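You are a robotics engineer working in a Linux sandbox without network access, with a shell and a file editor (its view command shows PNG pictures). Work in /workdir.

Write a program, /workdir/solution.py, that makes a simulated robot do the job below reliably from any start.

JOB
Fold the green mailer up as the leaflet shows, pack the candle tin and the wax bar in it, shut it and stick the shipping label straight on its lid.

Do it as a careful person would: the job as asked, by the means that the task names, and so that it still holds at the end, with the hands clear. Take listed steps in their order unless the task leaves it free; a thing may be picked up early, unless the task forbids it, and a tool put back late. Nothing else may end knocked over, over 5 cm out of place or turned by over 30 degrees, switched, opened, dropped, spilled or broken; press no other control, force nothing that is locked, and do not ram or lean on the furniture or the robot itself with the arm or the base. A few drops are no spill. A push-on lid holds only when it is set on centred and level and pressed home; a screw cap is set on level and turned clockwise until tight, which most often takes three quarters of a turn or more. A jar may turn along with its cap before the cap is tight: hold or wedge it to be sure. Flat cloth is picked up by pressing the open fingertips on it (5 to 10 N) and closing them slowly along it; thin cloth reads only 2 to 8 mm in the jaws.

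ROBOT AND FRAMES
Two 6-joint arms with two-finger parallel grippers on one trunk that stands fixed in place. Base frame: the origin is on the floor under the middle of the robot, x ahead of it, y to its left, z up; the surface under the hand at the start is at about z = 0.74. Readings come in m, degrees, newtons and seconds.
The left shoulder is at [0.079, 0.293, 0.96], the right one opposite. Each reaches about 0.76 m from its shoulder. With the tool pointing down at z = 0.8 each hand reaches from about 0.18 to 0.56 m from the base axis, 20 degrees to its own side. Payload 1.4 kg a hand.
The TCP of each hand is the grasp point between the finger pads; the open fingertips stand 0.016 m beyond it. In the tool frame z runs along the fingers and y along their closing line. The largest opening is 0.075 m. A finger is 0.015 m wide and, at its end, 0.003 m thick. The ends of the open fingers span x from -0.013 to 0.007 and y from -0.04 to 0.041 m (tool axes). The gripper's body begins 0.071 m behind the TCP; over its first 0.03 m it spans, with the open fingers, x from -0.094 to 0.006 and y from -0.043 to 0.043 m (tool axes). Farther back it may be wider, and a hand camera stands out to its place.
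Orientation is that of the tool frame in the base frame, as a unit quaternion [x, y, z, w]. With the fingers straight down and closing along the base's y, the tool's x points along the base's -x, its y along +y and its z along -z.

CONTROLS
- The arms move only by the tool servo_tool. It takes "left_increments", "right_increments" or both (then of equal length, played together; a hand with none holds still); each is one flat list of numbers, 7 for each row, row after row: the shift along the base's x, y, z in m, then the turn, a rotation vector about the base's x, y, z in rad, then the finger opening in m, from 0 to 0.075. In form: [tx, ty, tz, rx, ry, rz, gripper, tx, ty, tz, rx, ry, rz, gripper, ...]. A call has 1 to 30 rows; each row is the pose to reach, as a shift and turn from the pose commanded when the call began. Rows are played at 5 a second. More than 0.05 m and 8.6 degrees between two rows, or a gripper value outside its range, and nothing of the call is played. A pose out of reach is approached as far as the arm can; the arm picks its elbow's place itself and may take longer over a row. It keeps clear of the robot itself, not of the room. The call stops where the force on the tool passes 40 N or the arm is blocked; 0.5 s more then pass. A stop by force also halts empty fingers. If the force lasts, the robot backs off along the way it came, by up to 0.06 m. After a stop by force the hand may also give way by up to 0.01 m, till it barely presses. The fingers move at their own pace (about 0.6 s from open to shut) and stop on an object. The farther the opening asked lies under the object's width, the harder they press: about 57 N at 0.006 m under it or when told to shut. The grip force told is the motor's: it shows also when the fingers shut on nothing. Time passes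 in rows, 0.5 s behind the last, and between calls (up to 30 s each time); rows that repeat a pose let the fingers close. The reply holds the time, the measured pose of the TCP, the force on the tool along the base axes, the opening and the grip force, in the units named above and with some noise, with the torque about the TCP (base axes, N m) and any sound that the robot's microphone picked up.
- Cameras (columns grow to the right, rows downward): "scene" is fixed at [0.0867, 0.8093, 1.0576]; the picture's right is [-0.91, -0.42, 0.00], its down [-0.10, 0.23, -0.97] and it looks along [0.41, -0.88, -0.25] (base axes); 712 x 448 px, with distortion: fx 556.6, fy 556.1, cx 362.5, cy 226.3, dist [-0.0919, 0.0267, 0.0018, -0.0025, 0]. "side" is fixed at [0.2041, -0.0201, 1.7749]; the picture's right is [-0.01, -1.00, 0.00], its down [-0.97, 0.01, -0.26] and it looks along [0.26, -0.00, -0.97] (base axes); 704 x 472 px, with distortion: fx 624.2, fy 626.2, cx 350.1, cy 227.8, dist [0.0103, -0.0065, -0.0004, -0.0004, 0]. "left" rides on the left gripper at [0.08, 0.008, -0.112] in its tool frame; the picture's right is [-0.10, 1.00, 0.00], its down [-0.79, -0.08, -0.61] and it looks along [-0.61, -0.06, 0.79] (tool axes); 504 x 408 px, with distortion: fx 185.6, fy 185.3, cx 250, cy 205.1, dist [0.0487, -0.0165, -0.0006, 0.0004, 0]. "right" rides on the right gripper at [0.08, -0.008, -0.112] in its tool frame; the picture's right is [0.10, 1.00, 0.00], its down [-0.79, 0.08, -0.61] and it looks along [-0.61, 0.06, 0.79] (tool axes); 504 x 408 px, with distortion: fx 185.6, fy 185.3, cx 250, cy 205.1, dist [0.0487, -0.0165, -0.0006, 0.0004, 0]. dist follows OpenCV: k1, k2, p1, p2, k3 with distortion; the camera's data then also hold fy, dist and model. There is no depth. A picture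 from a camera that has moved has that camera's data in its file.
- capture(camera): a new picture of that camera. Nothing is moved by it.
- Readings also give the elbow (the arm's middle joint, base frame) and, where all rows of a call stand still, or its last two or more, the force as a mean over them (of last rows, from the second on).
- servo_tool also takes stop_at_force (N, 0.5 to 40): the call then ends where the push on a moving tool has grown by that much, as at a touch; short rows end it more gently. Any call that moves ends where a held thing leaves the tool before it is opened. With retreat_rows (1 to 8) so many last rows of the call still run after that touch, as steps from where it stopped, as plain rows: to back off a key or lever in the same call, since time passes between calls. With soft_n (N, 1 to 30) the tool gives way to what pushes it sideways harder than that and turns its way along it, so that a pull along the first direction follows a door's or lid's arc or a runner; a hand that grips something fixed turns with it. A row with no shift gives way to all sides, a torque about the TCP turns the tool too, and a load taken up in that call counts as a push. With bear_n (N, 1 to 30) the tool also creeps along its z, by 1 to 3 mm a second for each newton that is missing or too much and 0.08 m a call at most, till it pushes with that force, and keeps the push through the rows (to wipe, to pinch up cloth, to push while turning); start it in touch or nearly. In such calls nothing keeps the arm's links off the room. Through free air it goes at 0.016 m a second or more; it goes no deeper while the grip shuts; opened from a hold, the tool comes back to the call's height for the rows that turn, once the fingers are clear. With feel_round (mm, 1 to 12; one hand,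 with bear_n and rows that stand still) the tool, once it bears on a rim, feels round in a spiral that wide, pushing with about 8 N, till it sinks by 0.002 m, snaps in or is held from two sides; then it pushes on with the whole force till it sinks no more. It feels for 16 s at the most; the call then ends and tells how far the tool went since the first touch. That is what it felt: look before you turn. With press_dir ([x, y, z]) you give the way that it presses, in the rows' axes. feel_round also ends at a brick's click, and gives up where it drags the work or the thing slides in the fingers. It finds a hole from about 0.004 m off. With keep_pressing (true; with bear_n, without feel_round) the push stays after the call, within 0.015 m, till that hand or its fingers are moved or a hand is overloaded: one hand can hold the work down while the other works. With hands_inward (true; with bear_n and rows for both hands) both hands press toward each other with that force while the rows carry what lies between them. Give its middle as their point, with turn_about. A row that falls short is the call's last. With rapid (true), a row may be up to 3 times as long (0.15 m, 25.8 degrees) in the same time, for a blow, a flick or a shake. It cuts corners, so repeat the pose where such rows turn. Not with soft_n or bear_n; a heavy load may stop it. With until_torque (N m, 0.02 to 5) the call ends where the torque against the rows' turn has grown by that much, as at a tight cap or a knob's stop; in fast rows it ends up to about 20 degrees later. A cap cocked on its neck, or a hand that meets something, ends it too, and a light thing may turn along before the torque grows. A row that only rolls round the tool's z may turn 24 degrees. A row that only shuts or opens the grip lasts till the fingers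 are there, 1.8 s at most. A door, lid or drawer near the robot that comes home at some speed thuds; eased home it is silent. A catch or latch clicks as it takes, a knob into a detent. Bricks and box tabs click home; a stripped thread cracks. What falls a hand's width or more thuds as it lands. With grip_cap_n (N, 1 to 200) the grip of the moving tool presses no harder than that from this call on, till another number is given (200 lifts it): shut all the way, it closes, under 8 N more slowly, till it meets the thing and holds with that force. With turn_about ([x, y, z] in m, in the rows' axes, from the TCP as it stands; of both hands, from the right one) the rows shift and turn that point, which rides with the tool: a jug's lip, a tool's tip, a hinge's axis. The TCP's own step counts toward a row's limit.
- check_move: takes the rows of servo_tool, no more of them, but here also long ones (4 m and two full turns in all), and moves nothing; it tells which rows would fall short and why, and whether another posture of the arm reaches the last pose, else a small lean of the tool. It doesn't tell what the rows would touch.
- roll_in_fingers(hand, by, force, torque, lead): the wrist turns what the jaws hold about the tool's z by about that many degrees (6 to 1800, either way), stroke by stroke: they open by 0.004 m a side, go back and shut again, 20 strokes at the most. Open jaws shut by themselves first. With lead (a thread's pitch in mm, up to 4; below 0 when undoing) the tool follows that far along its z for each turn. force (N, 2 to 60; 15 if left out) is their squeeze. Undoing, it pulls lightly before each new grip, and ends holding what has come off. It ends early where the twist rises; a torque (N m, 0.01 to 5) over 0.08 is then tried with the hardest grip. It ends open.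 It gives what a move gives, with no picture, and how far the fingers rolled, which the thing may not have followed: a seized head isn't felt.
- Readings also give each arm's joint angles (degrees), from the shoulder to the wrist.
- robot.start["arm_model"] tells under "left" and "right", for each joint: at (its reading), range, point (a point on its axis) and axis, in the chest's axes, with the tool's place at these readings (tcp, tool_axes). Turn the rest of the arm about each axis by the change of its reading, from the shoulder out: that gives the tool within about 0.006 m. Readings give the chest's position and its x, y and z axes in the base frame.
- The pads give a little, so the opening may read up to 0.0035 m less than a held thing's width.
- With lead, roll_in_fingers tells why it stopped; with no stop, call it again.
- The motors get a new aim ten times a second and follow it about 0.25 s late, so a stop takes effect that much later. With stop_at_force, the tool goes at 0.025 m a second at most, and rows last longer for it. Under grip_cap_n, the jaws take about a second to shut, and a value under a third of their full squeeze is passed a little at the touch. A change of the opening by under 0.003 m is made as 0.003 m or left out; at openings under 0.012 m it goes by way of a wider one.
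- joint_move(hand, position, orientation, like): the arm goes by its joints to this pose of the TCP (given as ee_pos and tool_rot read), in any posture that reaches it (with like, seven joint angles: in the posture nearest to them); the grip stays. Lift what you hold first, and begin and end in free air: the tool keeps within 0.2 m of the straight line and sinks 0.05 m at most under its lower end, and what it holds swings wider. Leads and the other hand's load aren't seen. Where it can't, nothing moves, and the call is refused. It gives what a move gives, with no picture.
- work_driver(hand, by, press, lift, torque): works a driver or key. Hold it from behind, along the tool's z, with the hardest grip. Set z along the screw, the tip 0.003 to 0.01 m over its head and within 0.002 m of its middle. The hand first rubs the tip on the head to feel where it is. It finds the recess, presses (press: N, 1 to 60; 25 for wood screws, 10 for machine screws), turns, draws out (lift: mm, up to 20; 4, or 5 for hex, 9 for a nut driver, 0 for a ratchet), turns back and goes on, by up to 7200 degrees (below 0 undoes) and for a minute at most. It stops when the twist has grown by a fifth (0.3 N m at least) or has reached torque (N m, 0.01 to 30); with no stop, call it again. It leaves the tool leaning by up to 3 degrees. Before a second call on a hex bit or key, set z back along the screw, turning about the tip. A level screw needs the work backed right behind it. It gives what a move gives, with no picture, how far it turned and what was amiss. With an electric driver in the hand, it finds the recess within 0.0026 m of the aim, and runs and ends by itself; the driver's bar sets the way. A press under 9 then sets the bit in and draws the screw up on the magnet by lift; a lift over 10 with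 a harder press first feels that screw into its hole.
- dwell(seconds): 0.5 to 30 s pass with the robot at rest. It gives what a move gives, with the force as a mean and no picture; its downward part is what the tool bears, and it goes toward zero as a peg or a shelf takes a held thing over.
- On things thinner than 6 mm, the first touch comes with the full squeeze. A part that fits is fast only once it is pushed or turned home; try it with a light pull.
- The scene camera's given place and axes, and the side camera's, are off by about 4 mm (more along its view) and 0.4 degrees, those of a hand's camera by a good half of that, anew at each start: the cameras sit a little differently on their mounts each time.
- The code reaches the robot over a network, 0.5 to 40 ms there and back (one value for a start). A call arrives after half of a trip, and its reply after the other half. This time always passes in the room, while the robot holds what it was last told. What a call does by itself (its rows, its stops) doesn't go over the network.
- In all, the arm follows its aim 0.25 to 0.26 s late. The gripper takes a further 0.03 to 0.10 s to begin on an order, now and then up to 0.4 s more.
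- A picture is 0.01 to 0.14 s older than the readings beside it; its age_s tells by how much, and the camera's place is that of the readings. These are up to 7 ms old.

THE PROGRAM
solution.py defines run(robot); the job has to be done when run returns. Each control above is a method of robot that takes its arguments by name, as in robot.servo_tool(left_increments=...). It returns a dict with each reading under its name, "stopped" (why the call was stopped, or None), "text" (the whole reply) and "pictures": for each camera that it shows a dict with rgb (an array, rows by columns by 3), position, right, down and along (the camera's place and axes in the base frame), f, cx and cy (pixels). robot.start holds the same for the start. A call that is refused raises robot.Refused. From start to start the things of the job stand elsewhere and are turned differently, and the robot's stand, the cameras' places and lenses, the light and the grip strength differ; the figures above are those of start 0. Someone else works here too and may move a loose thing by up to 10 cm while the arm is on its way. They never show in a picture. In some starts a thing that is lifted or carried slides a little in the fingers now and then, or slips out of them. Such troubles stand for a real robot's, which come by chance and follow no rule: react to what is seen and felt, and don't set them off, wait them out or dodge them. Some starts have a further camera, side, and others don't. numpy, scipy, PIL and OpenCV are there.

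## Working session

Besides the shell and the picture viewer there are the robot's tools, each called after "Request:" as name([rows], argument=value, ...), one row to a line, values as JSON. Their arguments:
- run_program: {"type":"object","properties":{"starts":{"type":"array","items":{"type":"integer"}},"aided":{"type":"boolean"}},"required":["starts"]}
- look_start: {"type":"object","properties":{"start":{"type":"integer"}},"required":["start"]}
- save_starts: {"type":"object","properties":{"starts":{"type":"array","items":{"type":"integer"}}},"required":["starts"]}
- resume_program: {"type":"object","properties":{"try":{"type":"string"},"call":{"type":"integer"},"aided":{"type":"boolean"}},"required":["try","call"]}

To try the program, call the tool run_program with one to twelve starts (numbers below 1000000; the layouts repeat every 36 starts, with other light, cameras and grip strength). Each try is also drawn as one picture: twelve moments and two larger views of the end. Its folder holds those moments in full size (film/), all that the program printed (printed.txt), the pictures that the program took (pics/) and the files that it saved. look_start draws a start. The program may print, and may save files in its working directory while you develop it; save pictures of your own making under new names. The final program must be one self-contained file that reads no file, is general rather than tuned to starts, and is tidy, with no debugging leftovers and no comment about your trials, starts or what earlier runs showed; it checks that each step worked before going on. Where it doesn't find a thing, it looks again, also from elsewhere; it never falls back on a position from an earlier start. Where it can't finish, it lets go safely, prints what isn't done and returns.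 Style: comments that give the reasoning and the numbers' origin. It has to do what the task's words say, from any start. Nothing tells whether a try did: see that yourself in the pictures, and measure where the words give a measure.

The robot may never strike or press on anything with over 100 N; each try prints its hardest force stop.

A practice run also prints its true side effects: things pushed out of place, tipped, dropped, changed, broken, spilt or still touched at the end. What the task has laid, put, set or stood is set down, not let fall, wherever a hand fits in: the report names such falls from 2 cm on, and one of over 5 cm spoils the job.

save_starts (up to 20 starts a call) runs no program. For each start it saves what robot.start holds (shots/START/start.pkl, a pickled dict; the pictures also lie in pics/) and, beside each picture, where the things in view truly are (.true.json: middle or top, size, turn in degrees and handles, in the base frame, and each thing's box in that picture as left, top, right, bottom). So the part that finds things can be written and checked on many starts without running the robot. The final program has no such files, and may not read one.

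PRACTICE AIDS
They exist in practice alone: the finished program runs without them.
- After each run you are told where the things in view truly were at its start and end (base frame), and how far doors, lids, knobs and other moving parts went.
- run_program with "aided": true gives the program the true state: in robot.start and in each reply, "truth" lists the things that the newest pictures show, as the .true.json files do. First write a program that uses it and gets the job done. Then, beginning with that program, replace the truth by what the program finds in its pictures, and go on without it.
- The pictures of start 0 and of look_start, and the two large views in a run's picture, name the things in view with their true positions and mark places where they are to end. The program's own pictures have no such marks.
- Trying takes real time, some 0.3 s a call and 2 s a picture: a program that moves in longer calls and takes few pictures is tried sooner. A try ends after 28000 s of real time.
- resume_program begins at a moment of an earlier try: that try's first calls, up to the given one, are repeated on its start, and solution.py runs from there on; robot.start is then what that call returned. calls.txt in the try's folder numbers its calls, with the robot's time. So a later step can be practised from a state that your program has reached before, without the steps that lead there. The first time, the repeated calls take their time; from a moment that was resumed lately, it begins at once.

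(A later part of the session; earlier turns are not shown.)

Request:
run_program(starts=[19,24,216,236,237,238,239,241,244,245,246,251], aided=true)

```text
start 19: the program ran to its end; ended at 356 s after 355 calls; force stops 2, the hardest at 40 N; side effects: sp mailer is still touched; sp mailer right front ear is still touched; picture: runs/101_start19/film.png
truly, at the start (base frame, m): green mailer middle [0.296, -0.057, 0.741], turned -94.0 degrees; candle tin middle [0.448, 0.355, 0.75], turned -129.0 degrees; green mailer inside top [0.3, -0.057, 0.743], turned -94.0 degrees; wax bar middle [0.308, 0.245, 0.749], turned -166.0 degrees; shipping label middle [0.37, -0.384, 0.815], turned -101.0 degrees; green mailer left inner wall middle [0.309, 0.136, 0.741], turned to -0.0 degrees (shut 90.0, open 0.0); green mailer left wall top middle [0.307, 0.102, 0.741], turned to -0.0 degrees (shut 90.0, open 0.0); green mailer left outer wall middle [0.305, 0.068, 0.741], turned to -0.0 degrees (shut 90.0, open 0.0); green mailer left front ear middle [0.227, 0.058, 0.741], turned to -0.0 degrees (shut 90.0, open 0.0); green mailer left back ear middle [0.38, 0.048, 0.741], turned to 0.0 degrees (shut 90.0, open 0.0); green mailer right outer wall middle [0.287, -0.182, 0.741], turned to -0.0 degrees (shut 90.0, open 0.0); green mailer right back ear middle [0.365, -0.172, 0.741], turned to 0.0 degrees (shut 90.0, open 0.0); green mailer back wall middle [0.374, -0.062, 0.741], turned to -0.0 degrees (shut 90.0, open 0.0); green mailer right wall top middle [0.285, -0.217, 0.741], turned to -0.0 degrees (shut 90.0, open 0.0); green mailer right front ear middle [0.212, -0.162, 0.741], turned to -0.0 degrees (shut 90.0, open 0.0); green mailer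 front wall middle [0.218, -0.052, 0.741], turned to 0.0 degrees (shut 90.0, open 0.0)
truly, at the end (base frame, m): green mailer middle [0.357, 0.141, 0.741], turned -81.0 degrees; green mailer inside top [0.361, 0.142, 0.743], turned -81.0 degrees; wax bar middle [0.536, 0.407, 0.749], turned -180.0 degrees; shipping label middle [0.37, -0.384, 0.815], turned -101.0 degrees; green mailer right front ear middle [0.297, 0.029, 0.758], turned to 53.6 degrees (shut 90.0, open 0.0); green mailer back wall middle [0.434, 0.153, 0.741], turned to -0.0 degrees (shut 90.0, open 0.0); green mailer front wall middle [0.28, 0.129, 0.742], turned to 0.2 degrees (shut 90.0, open 0.0); green mailer right outer wall middle [0.376, 0.018, 0.741], turned to 0.0 degrees (shut 90.0, open 0.0); green mailer left outer wall middle [0.338, 0.265, 0.742], turned to 0.0 degrees (shut 90.0, open 0.0); green mailer right wall top middle [0.381, -0.017, 0.742], turned to 0.2 degrees (shut 90.0, open 0.0); green mailer left back ear middle [0.416, 0.262, 0.742], turned to 0.4 degrees (shut 90.0, open 0.0); green mailer left front ear middle [0.265, 0.238, 0.742], turned to 0.0 degrees (shut 90.0, open 0.0); green mailer right inner wall middle [0.387, -0.05, 0.742], turned to -0.1 degrees (shut 90.0, open 0.0); green mailer left wall top middle [0.333, 0.299, 0.742], turned to 0.2 degrees (shut 90.0, open 0.0); green mailer lid middle [0.51, 0.165, 0.742], turned to 0.0 degrees (shut 90.0, open 0.0); green mailer right back ear middle [0.449, 0.044, 0.742], turned to 0.1 degrees (shut 90.0, open 0.0)
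truly, parts that move: green mailer left inner wall turns from 90 (shut) to 0 (open) degrees: -0 at the start, -0 to 0.1 on the way, 0.1 at the end; green mailer left wall top turns from 90 (shut) to 0 (open) degrees: -0 at the start, -0 to 0.2 on the way, 0.2 at the end; green mailer left outer wall turns from 90 (shut) to 0 (open) degrees: -0 at the start, -0 to 0.4 on the way, 0 at the end; green mailer left front ear turns from 90 (shut) to 0 (open) degrees: -0 at the start, -0 to -0 on the way, 0 at the end; green mailer left back ear turns from 90 (shut) to 0 (open) degrees: 0 at the start, 0 to 0.4 on the way, 0.4 at the end; green mailer right outer wall turns from 90 (shut) to 0 (open) degrees: -0 at the start, -0 to 0.3 on the way, 0 at the end; green mailer right back ear turns from 90 (shut) to 0 (open) degrees: 0 at the start, 0 to 0.1 on the way, 0.1 at the end; green mailer back wall turns from 90 (shut) to 0 (open) degrees: -0 at the start, -0 to -0 on the way, -0 at the end

start 24: the program ran to its end; ended at 842 s after 780 calls; force stops 0; side effects: none; picture: runs/101_start24/film.png
truly, at the start (base frame, m): green mailer middle [0.322, 0.174, 0.741], turned -92.0 degrees; candle tin middle [0.456, 0.513, 0.75], turned 176.0 degrees; green mailer inside top [0.326, 0.174, 0.743], turned -92.0 degrees; wax bar middle [0.54, 0.401, 0.749], turned 84.0 degrees; shipping label middle [0.477, -0.217, 0.815], turned -61.0 degrees; green mailer right inner wall middle [0.316, -0.02, 0.741], turned to -0.0 degrees (shut 90.0, open 0.0); green mailer right wall top middle [0.317, 0.014, 0.741], turned to -0.0 degrees (shut 90.0, open 0.0); green mailer right outer wall middle [0.318, 0.049, 0.741], turned to -0.0 degrees (shut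 90.0, open 0.0); green mailer right front ear middle [0.242, 0.067, 0.741], turned to -0.0 degrees (shut 90.0, open 0.0); green mailer right back ear middle [0.395, 0.061, 0.741], turned to 0.0 degrees (shut 90.0, open 0.0); green mailer front wall middle [0.245, 0.177, 0.741], turned to -0.0 degrees (shut 90.0, open 0.0); green mailer right lid wing middle [0.472, 0.064, 0.741], turned to 0.0 degrees (shut 90.0, open 0.0); folded teal t-shirt middle [0.442, 0.685, 0.771], turned -89.0 degrees; green mailer back wall middle [0.401, 0.171, 0.741], turned to -0.0 degrees (shut 90.0, open 0.0); folded blue t-shirt middle [0.445, 0.69, 0.75], turned -91.0 degrees; green mailer lid middle [0.477, 0.169, 0.741], turned to -0.0 degrees (shut 90.0, open 0.0)
truly, at the end (base frame, m): shipping label middle [0.476, -0.001, 0.804], turned -96.0 degrees; green mailer right wall top middle [0.468, -0.069, 0.805], turned to 79.9 degrees (shut 90.0, open 0.0); green mailer right front ear middle [0.442, -0.066, 0.772], turned to 89.4 degrees (shut 90.0, open 0.0); green mailer left wall top middle [0.49, 0.11, 0.805], turned to 80.2 degrees (shut 90.0, open 0.0); green mailer right outer wall middle [0.468, -0.073, 0.773], turned to 89.6 degrees (shut 90.0, open 0.0); green mailer right inner wall middle [0.469, -0.066, 0.775], turned to 99.4 degrees (shut 90.0, open 0.0); green mailer right lid wing middle [0.472, -0.059, 0.78], turned to 96.1 degrees (shut 90.0, open 0.0); label feeder middle [0.515, -0.196, 0.777], turned -61.0 degrees; green mailer left outer wall middle [0.491, 0.113, 0.773], turned to 89.6 degrees (shut 90.0, open 0.0); green mailer left inner wall middle [0.49, 0.106, 0.775], turned to 99.1 degrees (shut 90.0, open 0.0); green mailer front wall middle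 [0.433, 0.026, 0.773], turned to 89.2 degrees (shut 90.0, open 0.0); green mailer tuck flap middle [0.436, 0.026, 0.772], turned to 88.1 degrees (shut 90.0, open 0.0); green mailer lid middle [0.48, 0.02, 0.802], turned to 91.5 degrees (shut 90.0, open 0.0); green mailer back wall middle [0.525, 0.015, 0.773], turned to 91.2 degrees (shut 90.0, open 0.0)
truly, parts that move: green mailer right inner wall turns from 90 (shut) to 0 (open) degrees: -0 at the start, -0.1 to 110.7 on the way, 99.4 at the end; green mailer right wall top turns from 90 (shut) to 0 (open) degrees: -0 at the start, -0.6 to 99 on the way, 79.9 at the end; green mailer right outer wall turns from 90 (shut) to 0 (open) degrees: -0 at the start, -6.1 to 90.4 on the way, 89.6 at the end; green mailer right front ear turns from 90 (shut) to 0 (open) degrees: -0 at the start, -0 to 116.5 on the way, 89.4 at the end; green mailer right back ear turns from 90 (shut) to 0 (open) degrees: 0 at the start, -2.9 to 138.8 on the way, 89.4 at the end; green mailer front wall turns from 90 (shut) to 0 (open) degrees: -0 at the start, -26 to 111.2 on the way, 89.2 at the end; green mailer right lid wing turns from 90 (shut) to 0 (open) degrees: 0 at the start, -1.4 to 172 on the way, 96.1 at the end; green mailer back wall turns from 90 (shut) to 0 (open) degrees: -0 at the start, -0 to 120.2 on the way, 91.2 at the end

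start 216: the program ran to its end; ended at 753 s after 712 calls; force stops 0; side effects: none; picture: runs/101_start216/film.png
truly, at the start (base frame, m): green mailer middle [0.432, -0.02, 0.741], turned -91.0 degrees; candle tin middle [0.351, 0.291, 0.75], turned -88.0 degrees; green mailer inside top [0.436, -0.02, 0.743], turned -91.0 degrees; wax bar middle [0.488, 0.309, 0.749], turned -94.0 degrees; shipping label middle [0.538, -0.32, 0.815], turned -87.0 degrees; green mailer left front ear middle [0.358, 0.092, 0.741], turned to -0.0 degrees (shut 90.0, open 0.0); green mailer right front ear middle [0.354, -0.128, 0.741], turned to -0.0 degrees (shut 90.0, open 0.0); green mailer front wall middle [0.354, -0.018, 0.741], turned to 0.0 degrees (shut 90.0, open 0.0); green mailer left inner wall middle [0.435, 0.174, 0.741], turned to -0.0 degrees (shut 90.0, open 0.0); green mailer left wall top middle [0.435, 0.14, 0.741], turned to -0.0 degrees (shut 90.0, open 0.0); green mailer left outer wall middle [0.434, 0.105, 0.741], turned to -0.0 degrees (shut 90.0, open 0.0); green mailer right outer wall middle [0.43, -0.145, 0.741], turned to -0.0 degrees (shut 90.0, open 0.0); green mailer right wall top middle [0.429, -0.179, 0.741], turned to -0.0 degrees (shut 90.0, open 0.0); green mailer right inner wall middle [0.429, -0.213, 0.741], turned to -0.0 degrees (shut 90.0, open 0.0); green mailer left back ear middle [0.51, 0.089, 0.741], turned to 0.0 degrees (shut 90.0, open 0.0); green mailer right back ear middle [0.507, -0.131, 0.741], turned to 0.0 degrees (shut 90.0, open 0.0)
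truly, at the end (base frame, m): shipping label middle [0.452, -0.008, 0.804], turned -94.0 degrees; green mailer right wall top middle [0.449, -0.081, 0.805], turned to 80.3 degrees (shut 90.0, open 0.0); green mailer left wall top middle [0.462, 0.099, 0.804], turned to 94.2 degrees (shut 90.0, open 0.0); green mailer right front ear middle [0.422, -0.079, 0.772], turned to 89.4 degrees (shut 90.0, open 0.0); green mailer right outer wall middle [0.448, -0.084, 0.773], turned to 89.6 degrees (shut 90.0, open 0.0); green mailer right lid wing middle [0.451, -0.073, 0.78], turned to 89.1 degrees (shut 90.0, open 0.0); green mailer right inner wall middle [0.449, -0.077, 0.775], turned to 99.0 degrees (shut 90.0, open 0.0); green mailer left outer wall middle [0.462, 0.103, 0.773], turned to 89.6 degrees (shut 90.0, open 0.0); green mailer left lid wing middle [0.463, 0.091, 0.78], turned to 89.9 degrees (shut 90.0, open 0.0); green mailer left inner wall middle [0.462, 0.095, 0.773], turned to 85.1 degrees (shut 90.0, open 0.0); green mailer front wall middle [0.408, 0.013, 0.773], turned to 89.2 degrees (shut 90.0, open 0.0); green mailer tuck flap middle [0.411, 0.013, 0.772], turned to 88.1 degrees (shut 90.0, open 0.0); green mailer lid middle [0.456, 0.009, 0.802], turned to 91.5 degrees (shut 90.0, open 0.0); green mailer back wall middle [0.501, 0.006, 0.773], turned to 91.2 degrees (shut 90.0, open 0.0); label feeder middle [0.582, -0.317, 0.777], turned -87.0 degrees; folded teal t-shirt middle [0.442, 0.535, 0.771], turned -89.0 degrees
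truly, parts that move: green mailer left front ear turns from 90 (shut) to 0 (open) degrees: -0 at the start, -0 to 156.6 on the way, 90 at the end; green mailer right front ear turns from 90 (shut) to 0 (open) degrees: -0 at the start, -0 to 161.9 on the way, 89.4 at the end; green mailer front wall turns from 90 (shut) to 0 (open) degrees: 0 at the start, -26.5 to 111.9 on the way, 89.2 at the end; green mailer left inner wall turns from 90 (shut) to 0 (open) degrees: -0 at the start, -0 to 111.1 on the way, 85.1 at the end; green mailer left wall top turns from 90 (shut) to 0 (open) degrees: -0 at the start, -0 to 101.6 on the way, 94.2 at the end; green mailer left outer wall turns from 90 (shut) to 0 (open) degrees: -0 at the start, -0 to 91 on the way, 89.6 at the end; green mailer right outer wall turns from 90 (shut) to 0 (open) degrees: -0 at the start, -7.6 to 90.4 on the way, 89.6 at the end; green mailer right wall top turns from 90 (shut) to 0 (open) degrees: -0 at the start, -0 to 98.7 on the way, 80.3 at the end

start 236: the program ran to its end; ended at 788 s after 749 calls; force stops 0; side effects: none; picture: runs/101_start236/film.png
truly, at the start (base frame, m): green mailer middle [0.415, 0.004, 0.741], turned -95.0 degrees; candle tin middle [0.532, 0.244, 0.75], turned -123.0 degrees; green mailer inside top [0.419, 0.003, 0.743], turned -95.0 degrees; wax bar middle [0.627, 0.405, 0.749], turned 169.0 degrees; shipping label middle [0.454, -0.317, 0.815], turned -105.0 degrees; green mailer left front ear middle [0.348, 0.12, 0.741], turned to -0.0 degrees (shut 90.0, open 0.0); green mailer left wall top middle [0.428, 0.163, 0.741], turned to -0.0 degrees (shut 90.0, open 0.0); green mailer left inner wall middle [0.431, 0.197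, 0.741], turned to -0.0 degrees (shut 90.0, open 0.0); green mailer left outer wall middle [0.425, 0.128, 0.741], turned to -0.0 degrees (shut 90.0, open 0.0); green mailer right front ear middle [0.329, -0.1, 0.741], turned to -0.0 degrees (shut 90.0, open 0.0); green mailer front wall middle [0.337, 0.01, 0.741], turned to -0.0 degrees (shut 90.0, open 0.0); green mailer left back ear middle [0.5, 0.107, 0.741], turned to 0.0 degrees (shut 90.0, open 0.0); green mailer right outer wall middle [0.404, -0.121, 0.741], turned to -0.0 degrees (shut 90.0, open 0.0); green mailer right wall top middle [0.401, -0.156, 0.741], turned to -0.0 degrees (shut 90.0, open 0.0); green mailer right inner wall middle [0.399, -0.189, 0.741], turned to -0.0 degrees (shut 90.0, open 0.0); green mailer back wall middle [0.493, -0.003, 0.741], turned to -0.0 degrees (shut 90.0, open 0.0)
truly, at the end (base frame, m): shipping label middle [0.443, -0.038, 0.804], turned -91.0 degrees; green mailer right wall top middle [0.44, -0.105, 0.805], turned to 81.4 degrees (shut 90.0, open 0.0); green mailer left wall top middle [0.452, 0.075, 0.805], turned to 80.1 degrees (shut 90.0, open 0.0); green mailer right front ear middle [0.413, -0.103, 0.772], turned to 89.4 degrees (shut 90.0, open 0.0); green mailer right outer wall middle [0.44, -0.109, 0.773], turned to 89.6 degrees (shut 90.0, open 0.0); green mailer right lid wing middle [0.443, -0.098, 0.78], turned to 89.1 degrees (shut 90.0, open 0.0); green mailer right inner wall middle [0.44, -0.102, 0.775], turned to 97.9 degrees (shut 90.0, open 0.0); green mailer left outer wall middle [0.452, 0.078, 0.773], turned to 89.6 degrees (shut 90.0, open 0.0); green mailer left inner wall middle [0.452, 0.071, 0.775], turned to 99.1 degrees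 (shut 90.0, open 0.0); green mailer left lid wing middle [0.454, 0.066, 0.78], turned to 90.5 degrees (shut 90.0, open 0.0); label feeder middle [0.496, -0.329, 0.777], turned -105.0 degrees; green mailer front wall middle [0.399, -0.012, 0.773], turned to 89.2 degrees (shut 90.0, open 0.0); green mailer tuck flap middle [0.402, -0.012, 0.772], turned to 88.1 degrees (shut 90.0, open 0.0); green mailer lid middle [0.446, -0.015, 0.802], turned to 91.5 degrees (shut 90.0, open 0.0); green mailer back wall middle [0.492, -0.019, 0.773], turned to 91.2 degrees (shut 90.0, open 0.0)
truly, parts that move: green mailer left front ear turns from 90 (shut) to 0 (open) degrees: -0 at the start, -0 to 150.2 on the way, 90 at the end; green mailer left wall top turns from 90 (shut) to 0 (open) degrees: -0 at the start, -0 to 101.1 on the way, 80.1 at the end; green mailer left inner wall turns from 90 (shut) to 0 (open) degrees: -0 at the start, -0 to 109.8 on the way, 99.1 at the end; green mailer left outer wall turns from 90 (shut) to 0 (open) degrees: -0 at the start, -0 to 90.4 on the way, 89.6 at the end; green mailer right front ear turns from 90 (shut) to 0 (open) degrees: -0 at the start, -0 to 147.3 on the way, 89.4 at the end; green mailer front wall turns from 90 (shut) to 0 (open) degrees: -0 at the start, -26.5 to 112.1 on the way, 89.2 at the end; green mailer left back ear turns from 90 (shut) to 0 (open) degrees: 0 at the start, 0 to 124.6 on the way, 89.9 at the end; green mailer right outer wall turns from 90 (shut) to 0 (open) degrees: -0 at the start, -7 to 90.4 on the way, 89.6 at the end

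start 237: the program ran to its end; ended at 787 s after 742 calls; force stops 0; side effects: none; picture: runs/101_start237/film.png
truly, at the start (base frame, m): green mailer middle [0.461, 0.065, 0.741], turned -73.0 degrees; candle tin middle [0.657, 0.315, 0.75], turned -79.0 degrees; green mailer inside top [0.465, 0.066, 0.743], turned -73.0 degrees; wax bar middle [0.569, 0.405, 0.749], turned -70.0 degrees; shipping label middle [0.628, -0.242, 0.815], turned -96.0 degrees; green mailer left inner wall middle [0.403, 0.25, 0.741], turned to -0.0 degrees (shut 90.0, open 0.0); green mailer left wall top middle [0.413, 0.217, 0.741], turned to -0.0 degrees (shut 90.0, open 0.0); green mailer left outer wall middle [0.424, 0.184, 0.741], turned to -0.0 degrees (shut 90.0, open 0.0); green mailer left front ear middle [0.355, 0.147, 0.741], turned to -0.0 degrees (shut 90.0, open 0.0); green mailer left back ear middle [0.501, 0.192, 0.741], turned to 0.0 degrees (shut 90.0, open 0.0); green mailer right front ear middle [0.421, -0.063, 0.741], turned to -0.0 degrees (shut 90.0, open 0.0); green mailer front wall middle [0.387, 0.041, 0.741], turned to 0.0 degrees (shut 90.0, open 0.0); green mailer left lid wing middle [0.577, 0.21, 0.741], turned to 0.0 degrees (shut 90.0, open 0.0); green mailer right outer wall middle [0.498, -0.055, 0.741], turned to -0.0 degrees (shut 90.0, open 0.0); green mailer back wall middle [0.536, 0.088, 0.741], turned to -0.0 degrees (shut 90.0, open 0.0); green mailer right wall top middle [0.508, -0.088, 0.741], turned to -0.0 degrees (shut 90.0, open 0.0)
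truly, at the end (base frame, m): shipping label middle [0.438, -0.016, 0.804], turned -93.0 degrees; green mailer right wall top middle [0.439, -0.088, 0.805], turned to 79.8 degrees (shut 90.0, open 0.0); green mailer left wall top middle [0.45, 0.092, 0.805], turned to 80.0 degrees (shut 90.0, open 0.0); green mailer right front ear middle [0.412, -0.087, 0.772], turned to 89.4 degrees (shut 90.0, open 0.0); green mailer right outer wall middle [0.439, -0.092, 0.773], turned to 89.6 degrees (shut 90.0, open 0.0); green mailer left outer wall middle [0.45, 0.095, 0.773], turned to 89.6 degrees (shut 90.0, open 0.0); green mailer left inner wall middle [0.449, 0.088, 0.775], turned to 99.2 degrees (shut 90.0, open 0.0); green mailer left lid wing middle [0.451, 0.084, 0.78], turned to 89.2 degrees (shut 90.0, open 0.0); green mailer right lid wing middle [0.442, -0.081, 0.78], turned to 89.1 degrees (shut 90.0, open 0.0); green mailer right inner wall middle [0.439, -0.085, 0.775], turned to 99.5 degrees (shut 90.0, open 0.0); green mailer front wall middle [0.397, 0.004, 0.773], turned to 89.2 degrees (shut 90.0, open 0.0); green mailer tuck flap middle [0.4, 0.004, 0.772], turned to 88.1 degrees (shut 90.0, open 0.0); green mailer lid middle [0.445, 0.002, 0.802], turned to 91.5 degrees (shut 90.0, open 0.0); green mailer back wall middle [0.49, -0.001, 0.773], turned to 91.2 degrees (shut 90.0, open 0.0); label feeder middle [0.672, -0.247, 0.777], turned -96.0 degrees
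truly, parts that move: green mailer left inner wall turns from 90 (shut) to 0 (open) degrees: -0 at the start, -0 to 110.5 on the way, 99.2 at the end; green mailer left wall top turns from 90 (shut) to 0 (open) degrees: -0 at the start, -0 to 100.8 on the way, 80 at the end; green mailer left outer wall turns from 90 (shut) to 0 (open) degrees: -0 at the start, -0 to 90.4 on the way, 89.6 at the end; green mailer left front ear turns from 90 (shut) to 0 (open) degrees: -0 at the start, -0 to 147.6 on the way, 89.4 at the end; green mailer left back ear turns from 90 (shut) to 0 (open) degrees: 0 at the start, 0 to 121.8 on the way, 90 at the end; green mailer right front ear turns from 90 (shut) to 0 (open) degrees: -0 at the start, -0 to 155.2 on the way, 89.4 at the end; green mailer front wall turns from 90 (shut) to 0 (open) degrees: 0 at the start, -26.4 to 111.9 on the way, 89.2 at the end; green mailer left lid wing turns from 90 (shut) to 0 (open) degrees: 0 at the start, 0 to 172 on the way, 89.2 at the end

start 238: the program ran to its end; ended at 966 s after 966 calls; force stops 0; side effects: none; picture: runs/101_start238/film.png
truly, at the start (base frame, m): green mailer middle [0.482, -0.071, 0.741], turned 57.0 degrees; candle tin middle [0.447, 0.192, 0.75], turned 47.0 degrees; green mailer inside top [0.478, -0.069, 0.743], turned 57.0 degrees; wax bar middle [0.591, 0.188, 0.749], turned -18.0 degrees; shipping label middle [0.586, -0.436, 0.815], turned -83.0 degrees; green mailer left inner wall middle [0.376, -0.234, 0.741], turned to -0.0 degrees (shut 90.0, open 0.0); green mailer left wall top middle [0.395, -0.206, 0.741], turned to -0.0 degrees (shut 90.0, open 0.0); green mailer left outer wall middle [0.414, -0.176, 0.741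], turned to -0.0 degrees (shut 90.0, open 0.0); green mailer left back ear middle [0.358, -0.122, 0.741], turned to 0.0 degrees (shut 90.0, open 0.0); green mailer left lid wing middle [0.296, -0.076, 0.741], turned to 0.0 degrees (shut 90.0, open 0.0); green mailer left front ear middle [0.486, -0.205, 0.741], turned to -0.0 degrees (shut 90.0, open 0.0); green mailer back wall middle [0.416, -0.029, 0.741], turned to -0.0 degrees (shut 90.0, open 0.0); green mailer lid middle [0.352, 0.013, 0.741], turned to -0.0 degrees (shut 90.0, open 0.0); folded teal t-shirt middle [0.492, 0.485, 0.771], turned -89.0 degrees; green mailer front wall middle [0.547, -0.114, 0.741], turned to -0.0 degrees (shut 90.0, open 0.0); folded blue t-shirt middle [0.495, 0.489, 0.75], turned -91.0 degrees
truly, at the end (base frame, m): green mailer middle [0.453, -0.016, 0.741], turned -94.0 degrees; shipping label middle [0.449, -0.034, 0.804], turned -94.0 degrees; green mailer right wall top middle [0.447, -0.106, 0.805], turned to 80.1 degrees (shut 90.0, open 0.0); green mailer left wall top middle [0.459, 0.074, 0.805], turned to 80.1 degrees (shut 90.0, open 0.0); green mailer right front ear middle [0.421, -0.104, 0.772], turned to 89.4 degrees (shut 90.0, open 0.0); green mailer right outer wall middle [0.447, -0.109, 0.773], turned to 89.6 degrees (shut 90.0, open 0.0); green mailer left outer wall middle [0.459, 0.078, 0.773], turned to 89.6 degrees (shut 90.0, open 0.0); green mailer right inner wall middle [0.448, -0.102, 0.775], turned to 99.1 degrees (shut 90.0, open 0.0); green mailer right lid wing middle [0.45, -0.097, 0.78], turned to 91.9 degrees (shut 90.0, open 0.0); green mailer left inner wall middle [0.459, 0.07, 0.775], turned to 99.1 degrees (shut 90.0, open 0.0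); green mailer front wall middle [0.406, -0.013, 0.773], turned to 89.2 degrees (shut 90.0, open 0.0); green mailer tuck flap middle [0.409, -0.013, 0.772], turned to 88.1 degrees (shut 90.0, open 0.0); green mailer lid middle [0.453, -0.016, 0.802], turned to 91.5 degrees (shut 90.0, open 0.0); green mailer back wall middle [0.499, -0.019, 0.773], turned to 91.2 degrees (shut 90.0, open 0.0); folded teal t-shirt middle [0.492, 0.485, 0.771], turned -89.0 degrees; folded blue t-shirt middle [0.495, 0.489, 0.75], turned -91.0 degrees
truly, parts that move: green mailer left inner wall turns from 90 (shut) to 0 (open) degrees: -0 at the start, -0 to 109.9 on the way, 99.1 at the end; green mailer left wall top turns from 90 (shut) to 0 (open) degrees: -0 at the start, -0 to 101.1 on the way, 80.1 at the end; green mailer left outer wall turns from 90 (shut) to 0 (open) degrees: -0 at the start, -0 to 95.4 on the way, 89.6 at the end; green mailer left back ear turns from 90 (shut) to 0 (open) degrees: 0 at the start, -1.3 to 120.5 on the way, 90 at the end; green mailer left lid wing turns from 90 (shut) to 0 (open) degrees: 0 at the start, 0 to 172 on the way, 93.6 at the end; green mailer left front ear turns from 90 (shut) to 0 (open) degrees: -0 at the start, -0.1 to 147.3 on the way, 90 at the end; green mailer back wall turns from 90 (shut) to 0 (open) degrees: -0 at the start, -0 to 118.3 on the way, 91.2 at the end; green mailer lid turns from 90 (shut) to 0 (open) degrees: -0 at the start, -19.9 to 91.5 on the way, 91.5 at the end

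start 239: the program ran to its end; ended at 835 s after 723 calls; force stops 0; side effects: none; picture: runs/101_start239/film.png
truly, at the start (base frame, m): green mailer middle [0.484, 0.115, 0.741], turned -99.0 degrees; candle tin middle [0.687, 0.344, 0.75], turned 28.0 degrees; green mailer inside top [0.488, 0.114, 0.743], turned -99.0 degrees; wax bar middle [0.41, 0.361, 0.749], turned -93.0 degrees; shipping label middle [0.438, -0.342, 0.815], turned -76.0 degrees; green mailer left front ear middle [0.425, 0.235, 0.741], turned to -0.0 degrees (shut 90.0, open 0.0); green mailer right front ear middle [0.392, 0.017, 0.741], turned to -0.0 degrees (shut 90.0, open 0.0); green mailer left wall top middle [0.508, 0.273, 0.741], turned to -0.0 degrees (shut 90.0, open 0.0); green mailer left inner wall middle [0.513, 0.306, 0.741], turned to -0.0 degrees (shut 90.0, open 0.0); green mailer left outer wall middle [0.502, 0.238, 0.741], turned to -0.0 degrees (shut 90.0, open 0.0); green mailer right inner wall middle [0.455, -0.077, 0.741], turned to -0.0 degrees (shut 90.0, open 0.0); green mailer right wall top middle [0.46, -0.043, 0.741], turned to -0.0 degrees (shut 90.0, open 0.0); green mailer front wall middle [0.407, 0.126, 0.741], turned to 0.0 degrees (shut 90.0, open 0.0); green mailer right outer wall middle [0.465, -0.009, 0.741], turned to -0.0 degrees (shut 90.0, open 0.0); green mailer left back ear middle [0.576, 0.212, 0.741], turned to 0.0 degrees (shut 90.0, open 0.0); green mailer right back ear middle [0.543, -0.006, 0.741], turned to 0.0 degrees (shut 90.0, open 0.0)
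truly, at the end (base frame, m): shipping label middle [0.446, -0.015, 0.804], turned -94.0 degrees; green mailer right wall top middle [0.442, -0.084, 0.805], turned to 79.3 degrees (shut 90.0, open 0.0); green mailer left wall top middle [0.456, 0.096, 0.804], turned to 93.9 degrees (shut 90.0, open 0.0); green mailer right front ear middle [0.416, -0.082, 0.772], turned to 89.4 degrees (shut 90.0, open 0.0); green mailer right outer wall middle [0.442, -0.087, 0.773], turned to 89.7 degrees (shut 90.0, open 0.0); green mailer right lid wing middle [0.445, -0.076, 0.78], turned to 89.1 degrees (shut 90.0, open 0.0); green mailer right inner wall middle [0.442, -0.08, 0.775], turned to 99.9 degrees (shut 90.0, open 0.0); green mailer left outer wall middle [0.457, 0.099, 0.773], turned to 89.6 degrees (shut 90.0, open 0.0); green mailer left inner wall middle [0.456, 0.092, 0.773], turned to 85.5 degrees (shut 90.0, open 0.0); label feeder middle [0.481, -0.331, 0.777], turned -76.0 degrees; green mailer front wall middle [0.402, 0.01, 0.773], turned to 89.2 degrees (shut 90.0, open 0.0); green mailer tuck flap middle [0.405, 0.01, 0.772], turned to 88.1 degrees (shut 90.0, open 0.0); green mailer lid middle [0.449, 0.006, 0.802], turned to 91.5 degrees (shut 90.0, open 0.0); green mailer back wall middle [0.495, 0.003, 0.773], turned to 91.2 degrees (shut 90.0, open 0.0)
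truly, parts that move: green mailer left front ear turns from 90 (shut) to 0 (open) degrees: -0 at the start, -0 to 156.3 on the way, 90 at the end; green mailer right front ear turns from 90 (shut) to 0 (open) degrees: -0 at the start, -0 to 151.2 on the way, 89.4 at the end; green mailer left wall top turns from 90 (shut) to 0 (open) degrees: -0 at the start, -0 to 100.7 on the way, 93.9 at the end; green mailer left inner wall turns from 90 (shut) to 0 (open) degrees: -0 at the start, -0 to 110.9 on the way, 85.5 at the end; green mailer left outer wall turns from 90 (shut) to 0 (open) degrees: -0 at the start, -0.1 to 90.9 on the way, 89.6 at the end; green mailer right inner wall turns from 90 (shut) to 0 (open) degrees: -0 at the start, -0 to 107.2 on the way, 99.9 at the end; green mailer right wall top turns from 90 (shut) to 0 (open) degrees: -0 at the start, -0 to 98.5 on the way, 79.3 at the end; green mailer front wall turns from 90 (shut) to 0 (open) degrees: 0 at the start, -25.6 to 111.4 on the way, 89.2 at the end

start 241: the program ran to its end; ended at 858 s after 793 calls; force stops 1, the hardest at 40 N; side effects: none; picture: runs/101_start241/film.png
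truly, at the start (base frame, m): green mailer middle [0.415, -0.06, 0.741], turned -67.0 degrees; candle tin middle [0.518, 0.258, 0.75], turned 145.0 degrees; green mailer inside top [0.419, -0.058, 0.743], turned -67.0 degrees; wax bar middle [0.414, 0.225, 0.749], turned 4.0 degrees; shipping label middle [0.578, -0.348, 0.815], turned -69.0 degrees; green mailer left inner wall middle [0.339, 0.118, 0.741], turned to -0.0 degrees (shut 90.0, open 0.0); green mailer left wall top middle [0.352, 0.087, 0.741], turned to -0.0 degrees (shut 90.0, open 0.0); green mailer left outer wall middle [0.366, 0.055, 0.741], turned to -0.0 degrees (shut 90.0, open 0.0); green mailer left front ear middle [0.302, 0.011, 0.741], turned to -0.0 degrees (shut 90.0, open 0.0); green mailer front wall middle [0.344, -0.09, 0.741], turned to -0.0 degrees (shut 90.0, open 0.0); green mailer right front ear middle [0.389, -0.191, 0.741], turned to -0.0 degrees (shut 90.0, open 0.0); green mailer left back ear middle [0.442, 0.072, 0.741], turned to 0.0 degrees (shut 90.0, open 0.0); green mailer right outer wall middle [0.465, -0.175, 0.741], turned to -0.0 degrees (shut 90.0, open 0.0); green mailer right wall top middle [0.479, -0.207, 0.741], turned to -0.0 degrees (shut 90.0, open 0.0); green mailer right inner wall middle [0.492, -0.238, 0.741], turned to -0.0 degrees (shut 90.0, open 0.0); green mailer left lid wing middle [0.515, 0.097, 0.741], turned to 0.0 degrees (shut 90.0, open 0.0)
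truly, at the end (base frame, m): green mailer middle [0.445, -0.029, 0.741], turned -90.0 degrees; shipping label middle [0.443, -0.05, 0.804], turned -89.0 degrees; green mailer right wall top middle [0.445, -0.12, 0.805], turned to 80.0 degrees (shut 90.0, open 0.0); green mailer left wall top middle [0.444, 0.061, 0.804], turned to 94.2 degrees (shut 90.0, open 0.0); green mailer right front ear middle [0.418, -0.12, 0.772], turned to 89.4 degrees (shut 90.0, open 0.0); green mailer right outer wall middle [0.445, -0.123, 0.773], turned to 89.6 degrees (shut 90.0, open 0.0); green mailer left outer wall middle [0.444, 0.064, 0.773], turned to 89.6 degrees (shut 90.0, open 0.0); green mailer right inner wall middle [0.445, -0.116, 0.775], turned to 99.3 degrees (shut 90.0, open 0.0); green mailer right lid wing middle [0.447, -0.111, 0.78], turned to 92.3 degrees (shut 90.0, open 0.0); green mailer left inner wall middle [0.444, 0.057, 0.773], turned to 85.1 degrees (shut 90.0, open 0.0); green mailer front wall middle [0.398, -0.03, 0.773], turned to 89.2 degrees (shut 90.0, open 0.0); green mailer lid middle [0.445, -0.029, 0.802], turned to 91.5 degrees (shut 90.0, open 0.0); green mailer tuck flap middle [0.401, -0.03, 0.772], turned to 88.1 degrees (shut 90.0, open 0.0); green mailer back wall middle [0.49, -0.029, 0.773], turned to 91.2 degrees (shut 90.0, open 0.0); label feeder middle [0.619, -0.332, 0.777], turned -68.0 degrees; folded teal t-shirt middle [0.492, 0.535, 0.771], turned -89.0 degrees
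truly, parts that move: green mailer left inner wall turns from 90 (shut) to 0 (open) degrees: -0 at the start, -0 to 110.6 on the way, 85.1 at the end; green mailer left wall top turns from 90 (shut) to 0 (open) degrees: -0 at the start, -0 to 101.4 on the way, 94.2 at the end; green mailer left outer wall turns from 90 (shut) to 0 (open) degrees: -0 at the start, -0 to 90.4 on the way, 89.6 at the end; green mailer left front ear turns from 90 (shut) to 0 (open) degrees: -0 at the start, -0 to 147.7 on the way, 89.4 at the end; green mailer front wall turns from 90 (shut) to 0 (open) degrees: -0 at the start, -24.4 to 113.2 on the way, 89.2 at the end; green mailer right front ear turns from 90 (shut) to 0 (open) degrees: -0 at the start, -0 to 166.3 on the way, 89.4 at the end; green mailer left back ear turns from 90 (shut) to 0 (open) degrees: 0 at the start, -2 to 129.1 on the way, 90 at the end; green mailer right outer wall turns from 90 (shut) to 0 (open) degrees: -0 at the start, -7.6 to 90.4 on the way, 89.6 at the end

start 244: the program ran to its end; ended at 370 s after 363 calls; force stops 1, the hardest at 40 N; side effects: sp mailer is still touched; sp mailer right front ear is still touched; picture: runs/101_start244/film.png
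truly, at the start (base frame, m): green mailer middle [0.408, -0.121, 0.741], turned -86.0 degrees; candle tin middle [0.355, 0.308, 0.75], turned -101.0 degrees; green mailer inside top [0.412, -0.12, 0.743], turned -86.0 degrees; wax bar middle [0.644, 0.167, 0.749], turned -142.0 degrees; shipping label middle [0.564, -0.4, 0.815], turned -80.0 degrees; green mailer front wall middle [0.33, -0.127, 0.741], turned to 0.0 degrees (shut 90.0, open 0.0); green mailer left inner wall middle [0.393, 0.073, 0.741], turned to -0.0 degrees (shut 90.0, open 0.0); green mailer right front ear middle [0.34, -0.236, 0.741], turned to -0.0 degrees (shut 90.0, open 0.0); green mailer left wall top middle [0.396, 0.039, 0.741], turned to -0.0 degrees (shut 90.0, open 0.0); green mailer left front ear middle [0.323, -0.017, 0.741], turned to -0.0 degrees (shut 90.0, open 0.0); green mailer right outer wall middle [0.417, -0.245, 0.741], turned to -0.0 degrees (shut 90.0, open 0.0); green mailer left outer wall middle [0.398, 0.004, 0.741], turned to -0.0 degrees (shut 90.0, open 0.0); green mailer right wall top middle [0.42, -0.28, 0.741], turned to -0.0 degrees (shut 90.0, open 0.0); green mailer back wall middle [0.486, -0.115, 0.741], turned to -0.0 degrees (shut 90.0, open 0.0); green mailer right back ear middle [0.492, -0.225, 0.741], turned to 0.0 degrees (shut 90.0, open 0.0); green mailer right inner wall middle [0.422, -0.314, 0.741], turned to -0.0 degrees (shut 90.0, open 0.0)
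truly, at the end (base frame, m): green mailer middle [0.382, -0.042, 0.741], turned -88.0 degrees; candle tin middle [0.355, 0.308, 0.75], turned -101.0 degrees; green mailer inside top [0.386, -0.042, 0.743], turned -88.0 degrees; wax bar middle [0.505, 0.274, 0.749], turned -180.0 degrees; shipping label middle [0.564, -0.4, 0.815], turned -80.0 degrees; green mailer right front ear middle [0.308, -0.14, 0.761], turned to 72.3 degrees (shut 90.0, open 0.0); green mailer right outer wall middle [0.386, -0.167, 0.741], turned to -0.0 degrees (shut 90.0, open 0.0); green mailer front wall middle [0.304, -0.044, 0.741], turned to -0.0 degrees (shut 90.0, open 0.0); green mailer back wall middle [0.46, -0.04, 0.741], turned to 0.0 degrees (shut 90.0, open 0.0); green mailer left outer wall middle [0.379, 0.083, 0.741], turned to 0.0 degrees (shut 90.0, open 0.0); green mailer right wall top middle [0.387, -0.202, 0.742], turned to 0.3 degrees (shut 90.0, open 0.0); green mailer left front ear middle [0.303, 0.066, 0.742], turned to 0.0 degrees (shut 90.0, open 0.0); green mailer left back ear middle [0.455, 0.07, 0.742], turned to 0.4 degrees (shut 90.0, open 0.0); green mailer right inner wall middle [0.388, -0.236, 0.742], turned to 0.1 degrees (shut 90.0, open 0.0); green mailer left wall top middle [0.378, 0.118, 0.742], turned to 0.3 degrees (shut 90.0, open 0.0); green mailer right back ear middle [0.462, -0.15, 0.742], turned to 0.0 degrees (shut 90.0, open 0.0)
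truly, parts that move: green mailer front wall turns from 90 (shut) to 0 (open) degrees: 0 at the start, 0 to 1.2 on the way, -0 at the end; green mailer left inner wall turns from 90 (shut) to 0 (open) degrees: -0 at the start, -0 to 0.1 on the way, 0.1 at the end; green mailer right front ear turns from 90 (shut) to 0 (open) degrees: -0 at the start, -0 to 105.6 on the way, 72.3 at the end; green mailer left wall top turns from 90 (shut) to 0 (open) degrees: -0 at the start, -0 to 0.3 on the way, 0.3 at the end; green mailer left front ear turns from 90 (shut) to 0 (open) degrees: -0 at the start, -0 to -0 on the way, 0 at the end; green mailer right outer wall turns from 90 (shut) to 0 (open) degrees: -0 at the start, -0 to -0 on the way, -0 at the end; green mailer left outer wall turns from 90 (shut) to 0 (open) degrees: -0 at the start, -0 to 0.3 on the way, 0 at the end; green mailer right wall top turns from 90 (shut) to 0 (open) degrees: -0 at the start, -0 to 0.3 on the way, 0.3 at the end

start 245: the program ran to its end; ended at 824 s after 785 calls; force stops 0; side effects: none; picture: runs/101_start245/film.png
truly, at the start (base frame, m): green mailer middle [0.378, -0.041, 0.741], turned -112.0 degrees; candle tin middle [0.387, 0.238, 0.75], turned 162.0 degrees; green mailer inside top [0.382, -0.043, 0.743], turned -112.0 degrees; wax bar middle [0.491, 0.374, 0.749], turned -102.0 degrees; shipping label middle [0.52, -0.299, 0.815], turned -106.0 degrees; green mailer left front ear middle [0.348, 0.089, 0.741], turned to -0.0 degrees (shut 90.0, open 0.0); green mailer left outer wall middle [0.424, 0.075, 0.741], turned to -0.0 degrees (shut 90.0, open 0.0); green mailer left wall top middle [0.437, 0.107, 0.741], turned to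 -0.0 degrees (shut 90.0, open 0.0); green mailer left inner wall middle [0.45, 0.139, 0.741], turned to -0.0 degrees (shut 90.0, open 0.0); green mailer front wall middle [0.306, -0.012, 0.741], turned to 0.0 degrees (shut 90.0, open 0.0); green mailer right front ear middle [0.266, -0.115, 0.741], turned to -0.0 degrees (shut 90.0, open 0.0); green mailer right outer wall middle [0.331, -0.157, 0.741], turned to -0.0 degrees (shut 90.0, open 0.0); green mailer right wall top middle [0.318, -0.19, 0.741], turned to -0.0 degrees (shut 90.0, open 0.0); green mailer left back ear middle [0.49, 0.033, 0.741], turned to 0.0 degrees (shut 90.0, open 0.0); green mailer right inner wall middle [0.306, -0.221, 0.741], turned to -0.0 degrees (shut 90.0, open 0.0); green mailer right back ear middle [0.408, -0.172, 0.741], turned to 0.0 degrees (shut 90.0, open 0.0)
truly, at the end (base frame, m): shipping label middle [0.447, -0.028, 0.804], turned -91.0 degrees; green mailer right wall top middle [0.445, -0.099, 0.805], turned to 80.8 degrees (shut 90.0, open 0.0); green mailer left wall top middle [0.452, 0.081, 0.804], turned to 94.1 degrees (shut 90.0, open 0.0); green mailer right front ear middle [0.418, -0.098, 0.772], turned to 89.4 degrees (shut 90.0, open 0.0); green mailer right outer wall middle [0.445, -0.102, 0.773], turned to 89.6 degrees (shut 90.0, open 0.0); green mailer left outer wall middle [0.452, 0.084, 0.773], turned to 89.6 degrees (shut 90.0, open 0.0); green mailer right inner wall middle [0.445, -0.095, 0.775], turned to 98.5 degrees (shut 90.0, open 0.0); green mailer right lid wing middle [0.447, -0.09, 0.78], turned to 92.0 degrees (shut 90.0, open 0.0); green mailer left inner wall middle [0.451, 0.077, 0.773], turned to 85.2 degrees (shut 90.0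, open 0.0); green mailer front wall middle [0.401, -0.007, 0.773], turned to 89.2 degrees (shut 90.0, open 0.0); green mailer tuck flap middle [0.404, -0.007, 0.772], turned to 88.1 degrees (shut 90.0, open 0.0); green mailer lid middle [0.448, -0.009, 0.802], turned to 91.5 degrees (shut 90.0, open 0.0); label feeder middle [0.562, -0.312, 0.777], turned -106.0 degrees; green mailer back wall middle [0.494, -0.011, 0.773], turned to 91.2 degrees (shut 90.0, open 0.0); mailer leaflet middle [0.707, 0.13, 0.873], turned -77.0 degrees; folded teal t-shirt middle [0.392, 0.585, 0.771], turned -89.0 degrees
truly, parts that move: green mailer left front ear turns from 90 (shut) to 0 (open) degrees: -0 at the start, -0 to 159.5 on the way, 89.9 at the end; green mailer left outer wall turns from 90 (shut) to 0 (open) degrees: -0 at the start, -0 to 96 on the way, 89.6 at the end; green mailer left wall top turns from 90 (shut) to 0 (open) degrees: -0 at the start, -0 to 101.1 on the way, 94.1 at the end; green mailer left inner wall turns from 90 (shut) to 0 (open) degrees: -0 at the start, -0 to 110.4 on the way, 85.2 at the end; green mailer front wall turns from 90 (shut) to 0 (open) degrees: 0 at the start, -26.9 to 111.3 on the way, 89.2 at the end; green mailer right front ear turns from 90 (shut) to 0 (open) degrees: -0 at the start, -0 to 151.8 on the way, 89.4 at the end; green mailer right outer wall turns from 90 (shut) to 0 (open) degrees: -0 at the start, -6.5 to 90.4 on the way, 89.6 at the end; green mailer right wall top turns from 90 (shut) to 0 (open) degrees: -0 at the start, -0 to 99.8 on the way, 80.8 at the end

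start 246: the program ran to its end; ended at 786 s after 698 calls; force stops 0; side effects: none; picture: runs/101_start246/film.png
truly, at the start (base frame, m): green mailer middle [0.389, 0.172, 0.741], turned -75.0 degrees; candle tin middle [0.369, 0.453, 0.75], turned -86.0 degrees; green mailer inside top [0.393, 0.173, 0.743], turned -75.0 degrees; wax bar middle [0.523, 0.416, 0.749], turned -90.0 degrees; shipping label middle [0.534, -0.18, 0.815], turned -90.0 degrees; green mailer left front ear middle [0.286, 0.259, 0.741], turned to -0.0 degrees (shut 90.0, open 0.0); green mailer right front ear middle [0.344, 0.046, 0.741], turned to -0.0 degrees (shut 90.0, open 0.0); green mailer left wall top middle [0.347, 0.327, 0.741], turned to -0.0 degrees (shut 90.0, open 0.0); green mailer left inner wall middle [0.338, 0.359, 0.741], turned to -0.0 degrees (shut 90.0, open 0.0); green mailer left outer wall middle [0.356, 0.293, 0.741], turned to -0.0 degrees (shut 90.0, open 0.0); green mailer right outer wall middle [0.422, 0.052, 0.741], turned to -0.0 degrees (shut 90.0, open 0.0); green mailer front wall middle [0.314, 0.152, 0.741], turned to 0.0 degrees (shut 90.0, open 0.0); green mailer right wall top middle [0.431, 0.018, 0.741], turned to -0.0 degrees (shut 90.0, open 0.0); green mailer right inner wall middle [0.44, -0.015, 0.741], turned to -0.0 degrees (shut 90.0, open 0.0); green mailer left back ear middle [0.434, 0.299, 0.741], turned to 0.0 degrees (shut 90.0, open 0.0); green mailer right back ear middle [0.492, 0.086, 0.741], turned to 0.0 degrees (shut 90.0, open 0.0)
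truly, at the end (base frame, m): green mailer middle [0.443, 0.021, 0.741], turned -100.0 degrees; shipping label middle [0.436, 0.002, 0.804], turned -99.0 degrees; green mailer right wall top middle [0.428, -0.068, 0.805], turned to 80.1 degrees (shut 90.0, open 0.0); green mailer left wall top middle [0.459, 0.11, 0.805], turned to 80.2 degrees (shut 90.0, open 0.0); green mailer right front ear middle [0.402, -0.063, 0.772], turned to 89.4 degrees (shut 90.0, open 0.0); green mailer right outer wall middle [0.428, -0.071, 0.773], turned to 89.6 degrees (shut 90.0, open 0.0); green mailer right inner wall middle [0.429, -0.064, 0.775], turned to 99.1 degrees (shut 90.0, open 0.0); green mailer right lid wing middle [0.432, -0.059, 0.78], turned to 91.5 degrees (shut 90.0, open 0.0); green mailer left outer wall middle [0.459, 0.113, 0.773], turned to 89.6 degrees (shut 90.0, open 0.0); green mailer left inner wall middle [0.458, 0.106, 0.775], turned to 99.0 degrees (shut 90.0, open 0.0); green mailer front wall middle [0.397, 0.029, 0.773], turned to 89.2 degrees (shut 90.0, open 0.0); green mailer tuck flap middle [0.4, 0.029, 0.772], turned to 88.1 degrees (shut 90.0, open 0.0); green mailer lid middle [0.444, 0.021, 0.802], turned to 91.5 degrees (shut 90.0, open 0.0); label feeder middle [0.578, -0.181, 0.777], turned -90.0 degrees; green mailer back wall middle [0.489, 0.013, 0.773], turned to 91.2 degrees (shut 90.0, open 0.0)
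truly, parts that move: green mailer left front ear turns from 90 (shut) to 0 (open) degrees: -0 at the start, -0 to 155.7 on the way, 90 at the end; green mailer right front ear turns from 90 (shut) to 0 (open) degrees: -0 at the start, -0 to 149.5 on the way, 89.4 at the end; green mailer left wall top turns from 90 (shut) to 0 (open) degrees: -0 at the start, -0 to 101.6 on the way, 80.2 at the end; green mailer left inner wall turns from 90 (shut) to 0 (open) degrees: -0 at the start, -0 to 110.9 on the way, 99 at the end; green mailer left outer wall turns from 90 (shut) to 0 (open) degrees: -0 at the start, -0 to 90.7 on the way, 89.6 at the end; green mailer right outer wall turns from 90 (shut) to 0 (open) degrees: -0 at the start, -6.3 to 90.4 on the way, 89.6 at the end; green mailer front wall turns from 90 (shut) to 0 (open) degrees: 0 at the start, -23.5 to 111.7 on the way, 89.2 at the end; green mailer right wall top turns from 90 (shut) to 0 (open) degrees: -0 at the start, -0 to 98.4 on the way, 80.1 at the end

start 251: the program ran to its end; ended at 824 s after 781 calls; force stops 0; side effects: none; picture: runs/101_start251/film.png
truly, at the start (base frame, m): green mailer middle [0.426, -0.141, 0.741], turned -95.0 degrees; candle tin middle [0.451, 0.144, 0.75], turned 176.0 degrees; green mailer inside top [0.43, -0.141, 0.743], turned -95.0 degrees; wax bar middle [0.645, 0.107, 0.749], turned -23.0 degrees; shipping label middle [0.602, -0.388, 0.815], turned -101.0 degrees; green mailer right front ear middle [0.341, -0.245, 0.741], turned to -0.0 degrees (shut 90.0, open 0.0); green mailer front wall middle [0.349, -0.135, 0.741], turned to -0.0 degrees (shut 90.0, open 0.0); green mailer right outer wall middle [0.416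, -0.266, 0.741], turned to -0.0 degrees (shut 90.0, open 0.0); green mailer right wall top middle [0.413, -0.3, 0.741], turned to -0.0 degrees (shut 90.0, open 0.0); green mailer right inner wall middle [0.41, -0.334, 0.741], turned to -0.0 degrees (shut 90.0, open 0.0); green mailer right back ear middle [0.493, -0.257, 0.741], turned to 0.0 degrees (shut 90.0, open 0.0); green mailer back wall middle [0.504, -0.148, 0.741], turned to -0.0 degrees (shut 90.0, open 0.0); green mailer left front ear middle [0.359, -0.025, 0.741], turned to -0.0 degrees (shut 90.0, open 0.0); green mailer left outer wall middle [0.437, -0.017, 0.741], turned to -0.0 degrees (shut 90.0, open 0.0); green mailer left back ear middle [0.512, -0.038, 0.741], turned to 0.0 degrees (shut 90.0, open 0.0); green mailer left wall top middle [0.44, 0.018, 0.741], turned to -0.0 degrees (shut 90.0, open 0.0)
truly, at the end (base frame, m): green mailer middle [0.459, -0.011, 0.741], turned -93.0 degrees; shipping label middle [0.456, -0.031, 0.804], turned -91.0 degrees; green mailer right wall top middle [0.454, -0.101, 0.805], turned to 79.9 degrees (shut 90.0, open 0.0); green mailer left wall top middle [0.463, 0.079, 0.804], turned to 94.2 degrees (shut 90.0, open 0.0); green mailer right front ear middle [0.428, -0.1, 0.772], turned to 89.4 degrees (shut 90.0, open 0.0); green mailer right outer wall middle [0.454, -0.104, 0.773], turned to 89.6 degrees (shut 90.0, open 0.0); green mailer left outer wall middle [0.463, 0.083, 0.773], turned to 89.6 degrees (shut 90.0, open 0.0); green mailer right inner wall middle [0.454, -0.097, 0.775], turned to 99.3 degrees (shut 90.0, open 0.0); green mailer right lid wing middle [0.457, -0.093, 0.78], turned to 89.1 degrees (shut 90.0, open 0.0); green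 mailer left inner wall middle [0.463, 0.075, 0.773], turned to 85.1 degrees (shut 90.0, open 0.0); green mailer front wall middle [0.412, -0.009, 0.773], turned to 89.2 degrees (shut 90.0, open 0.0); green mailer tuck flap middle [0.415, -0.009, 0.772], turned to 88.1 degrees (shut 90.0, open 0.0); green mailer lid middle [0.459, -0.011, 0.802], turned to 91.5 degrees (shut 90.0, open 0.0); green mailer back wall middle [0.504, -0.013, 0.773], turned to 91.2 degrees (shut 90.0, open 0.0); label feeder middle [0.646, -0.396, 0.777], turned -101.0 degrees; folded teal t-shirt middle [0.542, 0.535, 0.771], turned -89.0 degrees
truly, parts that move: green mailer right front ear turns from 90 (shut) to 0 (open) degrees: -0 at the start, -0 to 159.5 on the way, 89.4 at the end; green mailer front wall turns from 90 (shut) to 0 (open) degrees: -0 at the start, -26 to 112.1 on the way, 89.2 at the end; green mailer right outer wall turns from 90 (shut) to 0 (open) degrees: -0 at the start, -6.8 to 90.4 on the way, 89.6 at the end; green mailer right wall top turns from 90 (shut) to 0 (open) degrees: -0 at the start, -0 to 98.6 on the way, 79.9 at the end; green mailer right inner wall turns from 90 (shut) to 0 (open) degrees: -0 at the start, -0 to 111.2 on the way, 99.3 at the end; green mailer right back ear turns from 90 (shut) to 0 (open) degrees: 0 at the start, 0 to 128.3 on the way, 89.4 at the end; green mailer back wall turns from 90 (shut) to 0 (open) degrees: -0 at the start, -0 to 117.7 on the way, 91.2 at the end; green mailer left front ear turns from 90 (shut) to 0 (open) degrees: -0 at the start, -0 to 146.4 on the way, 90 at the end
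```

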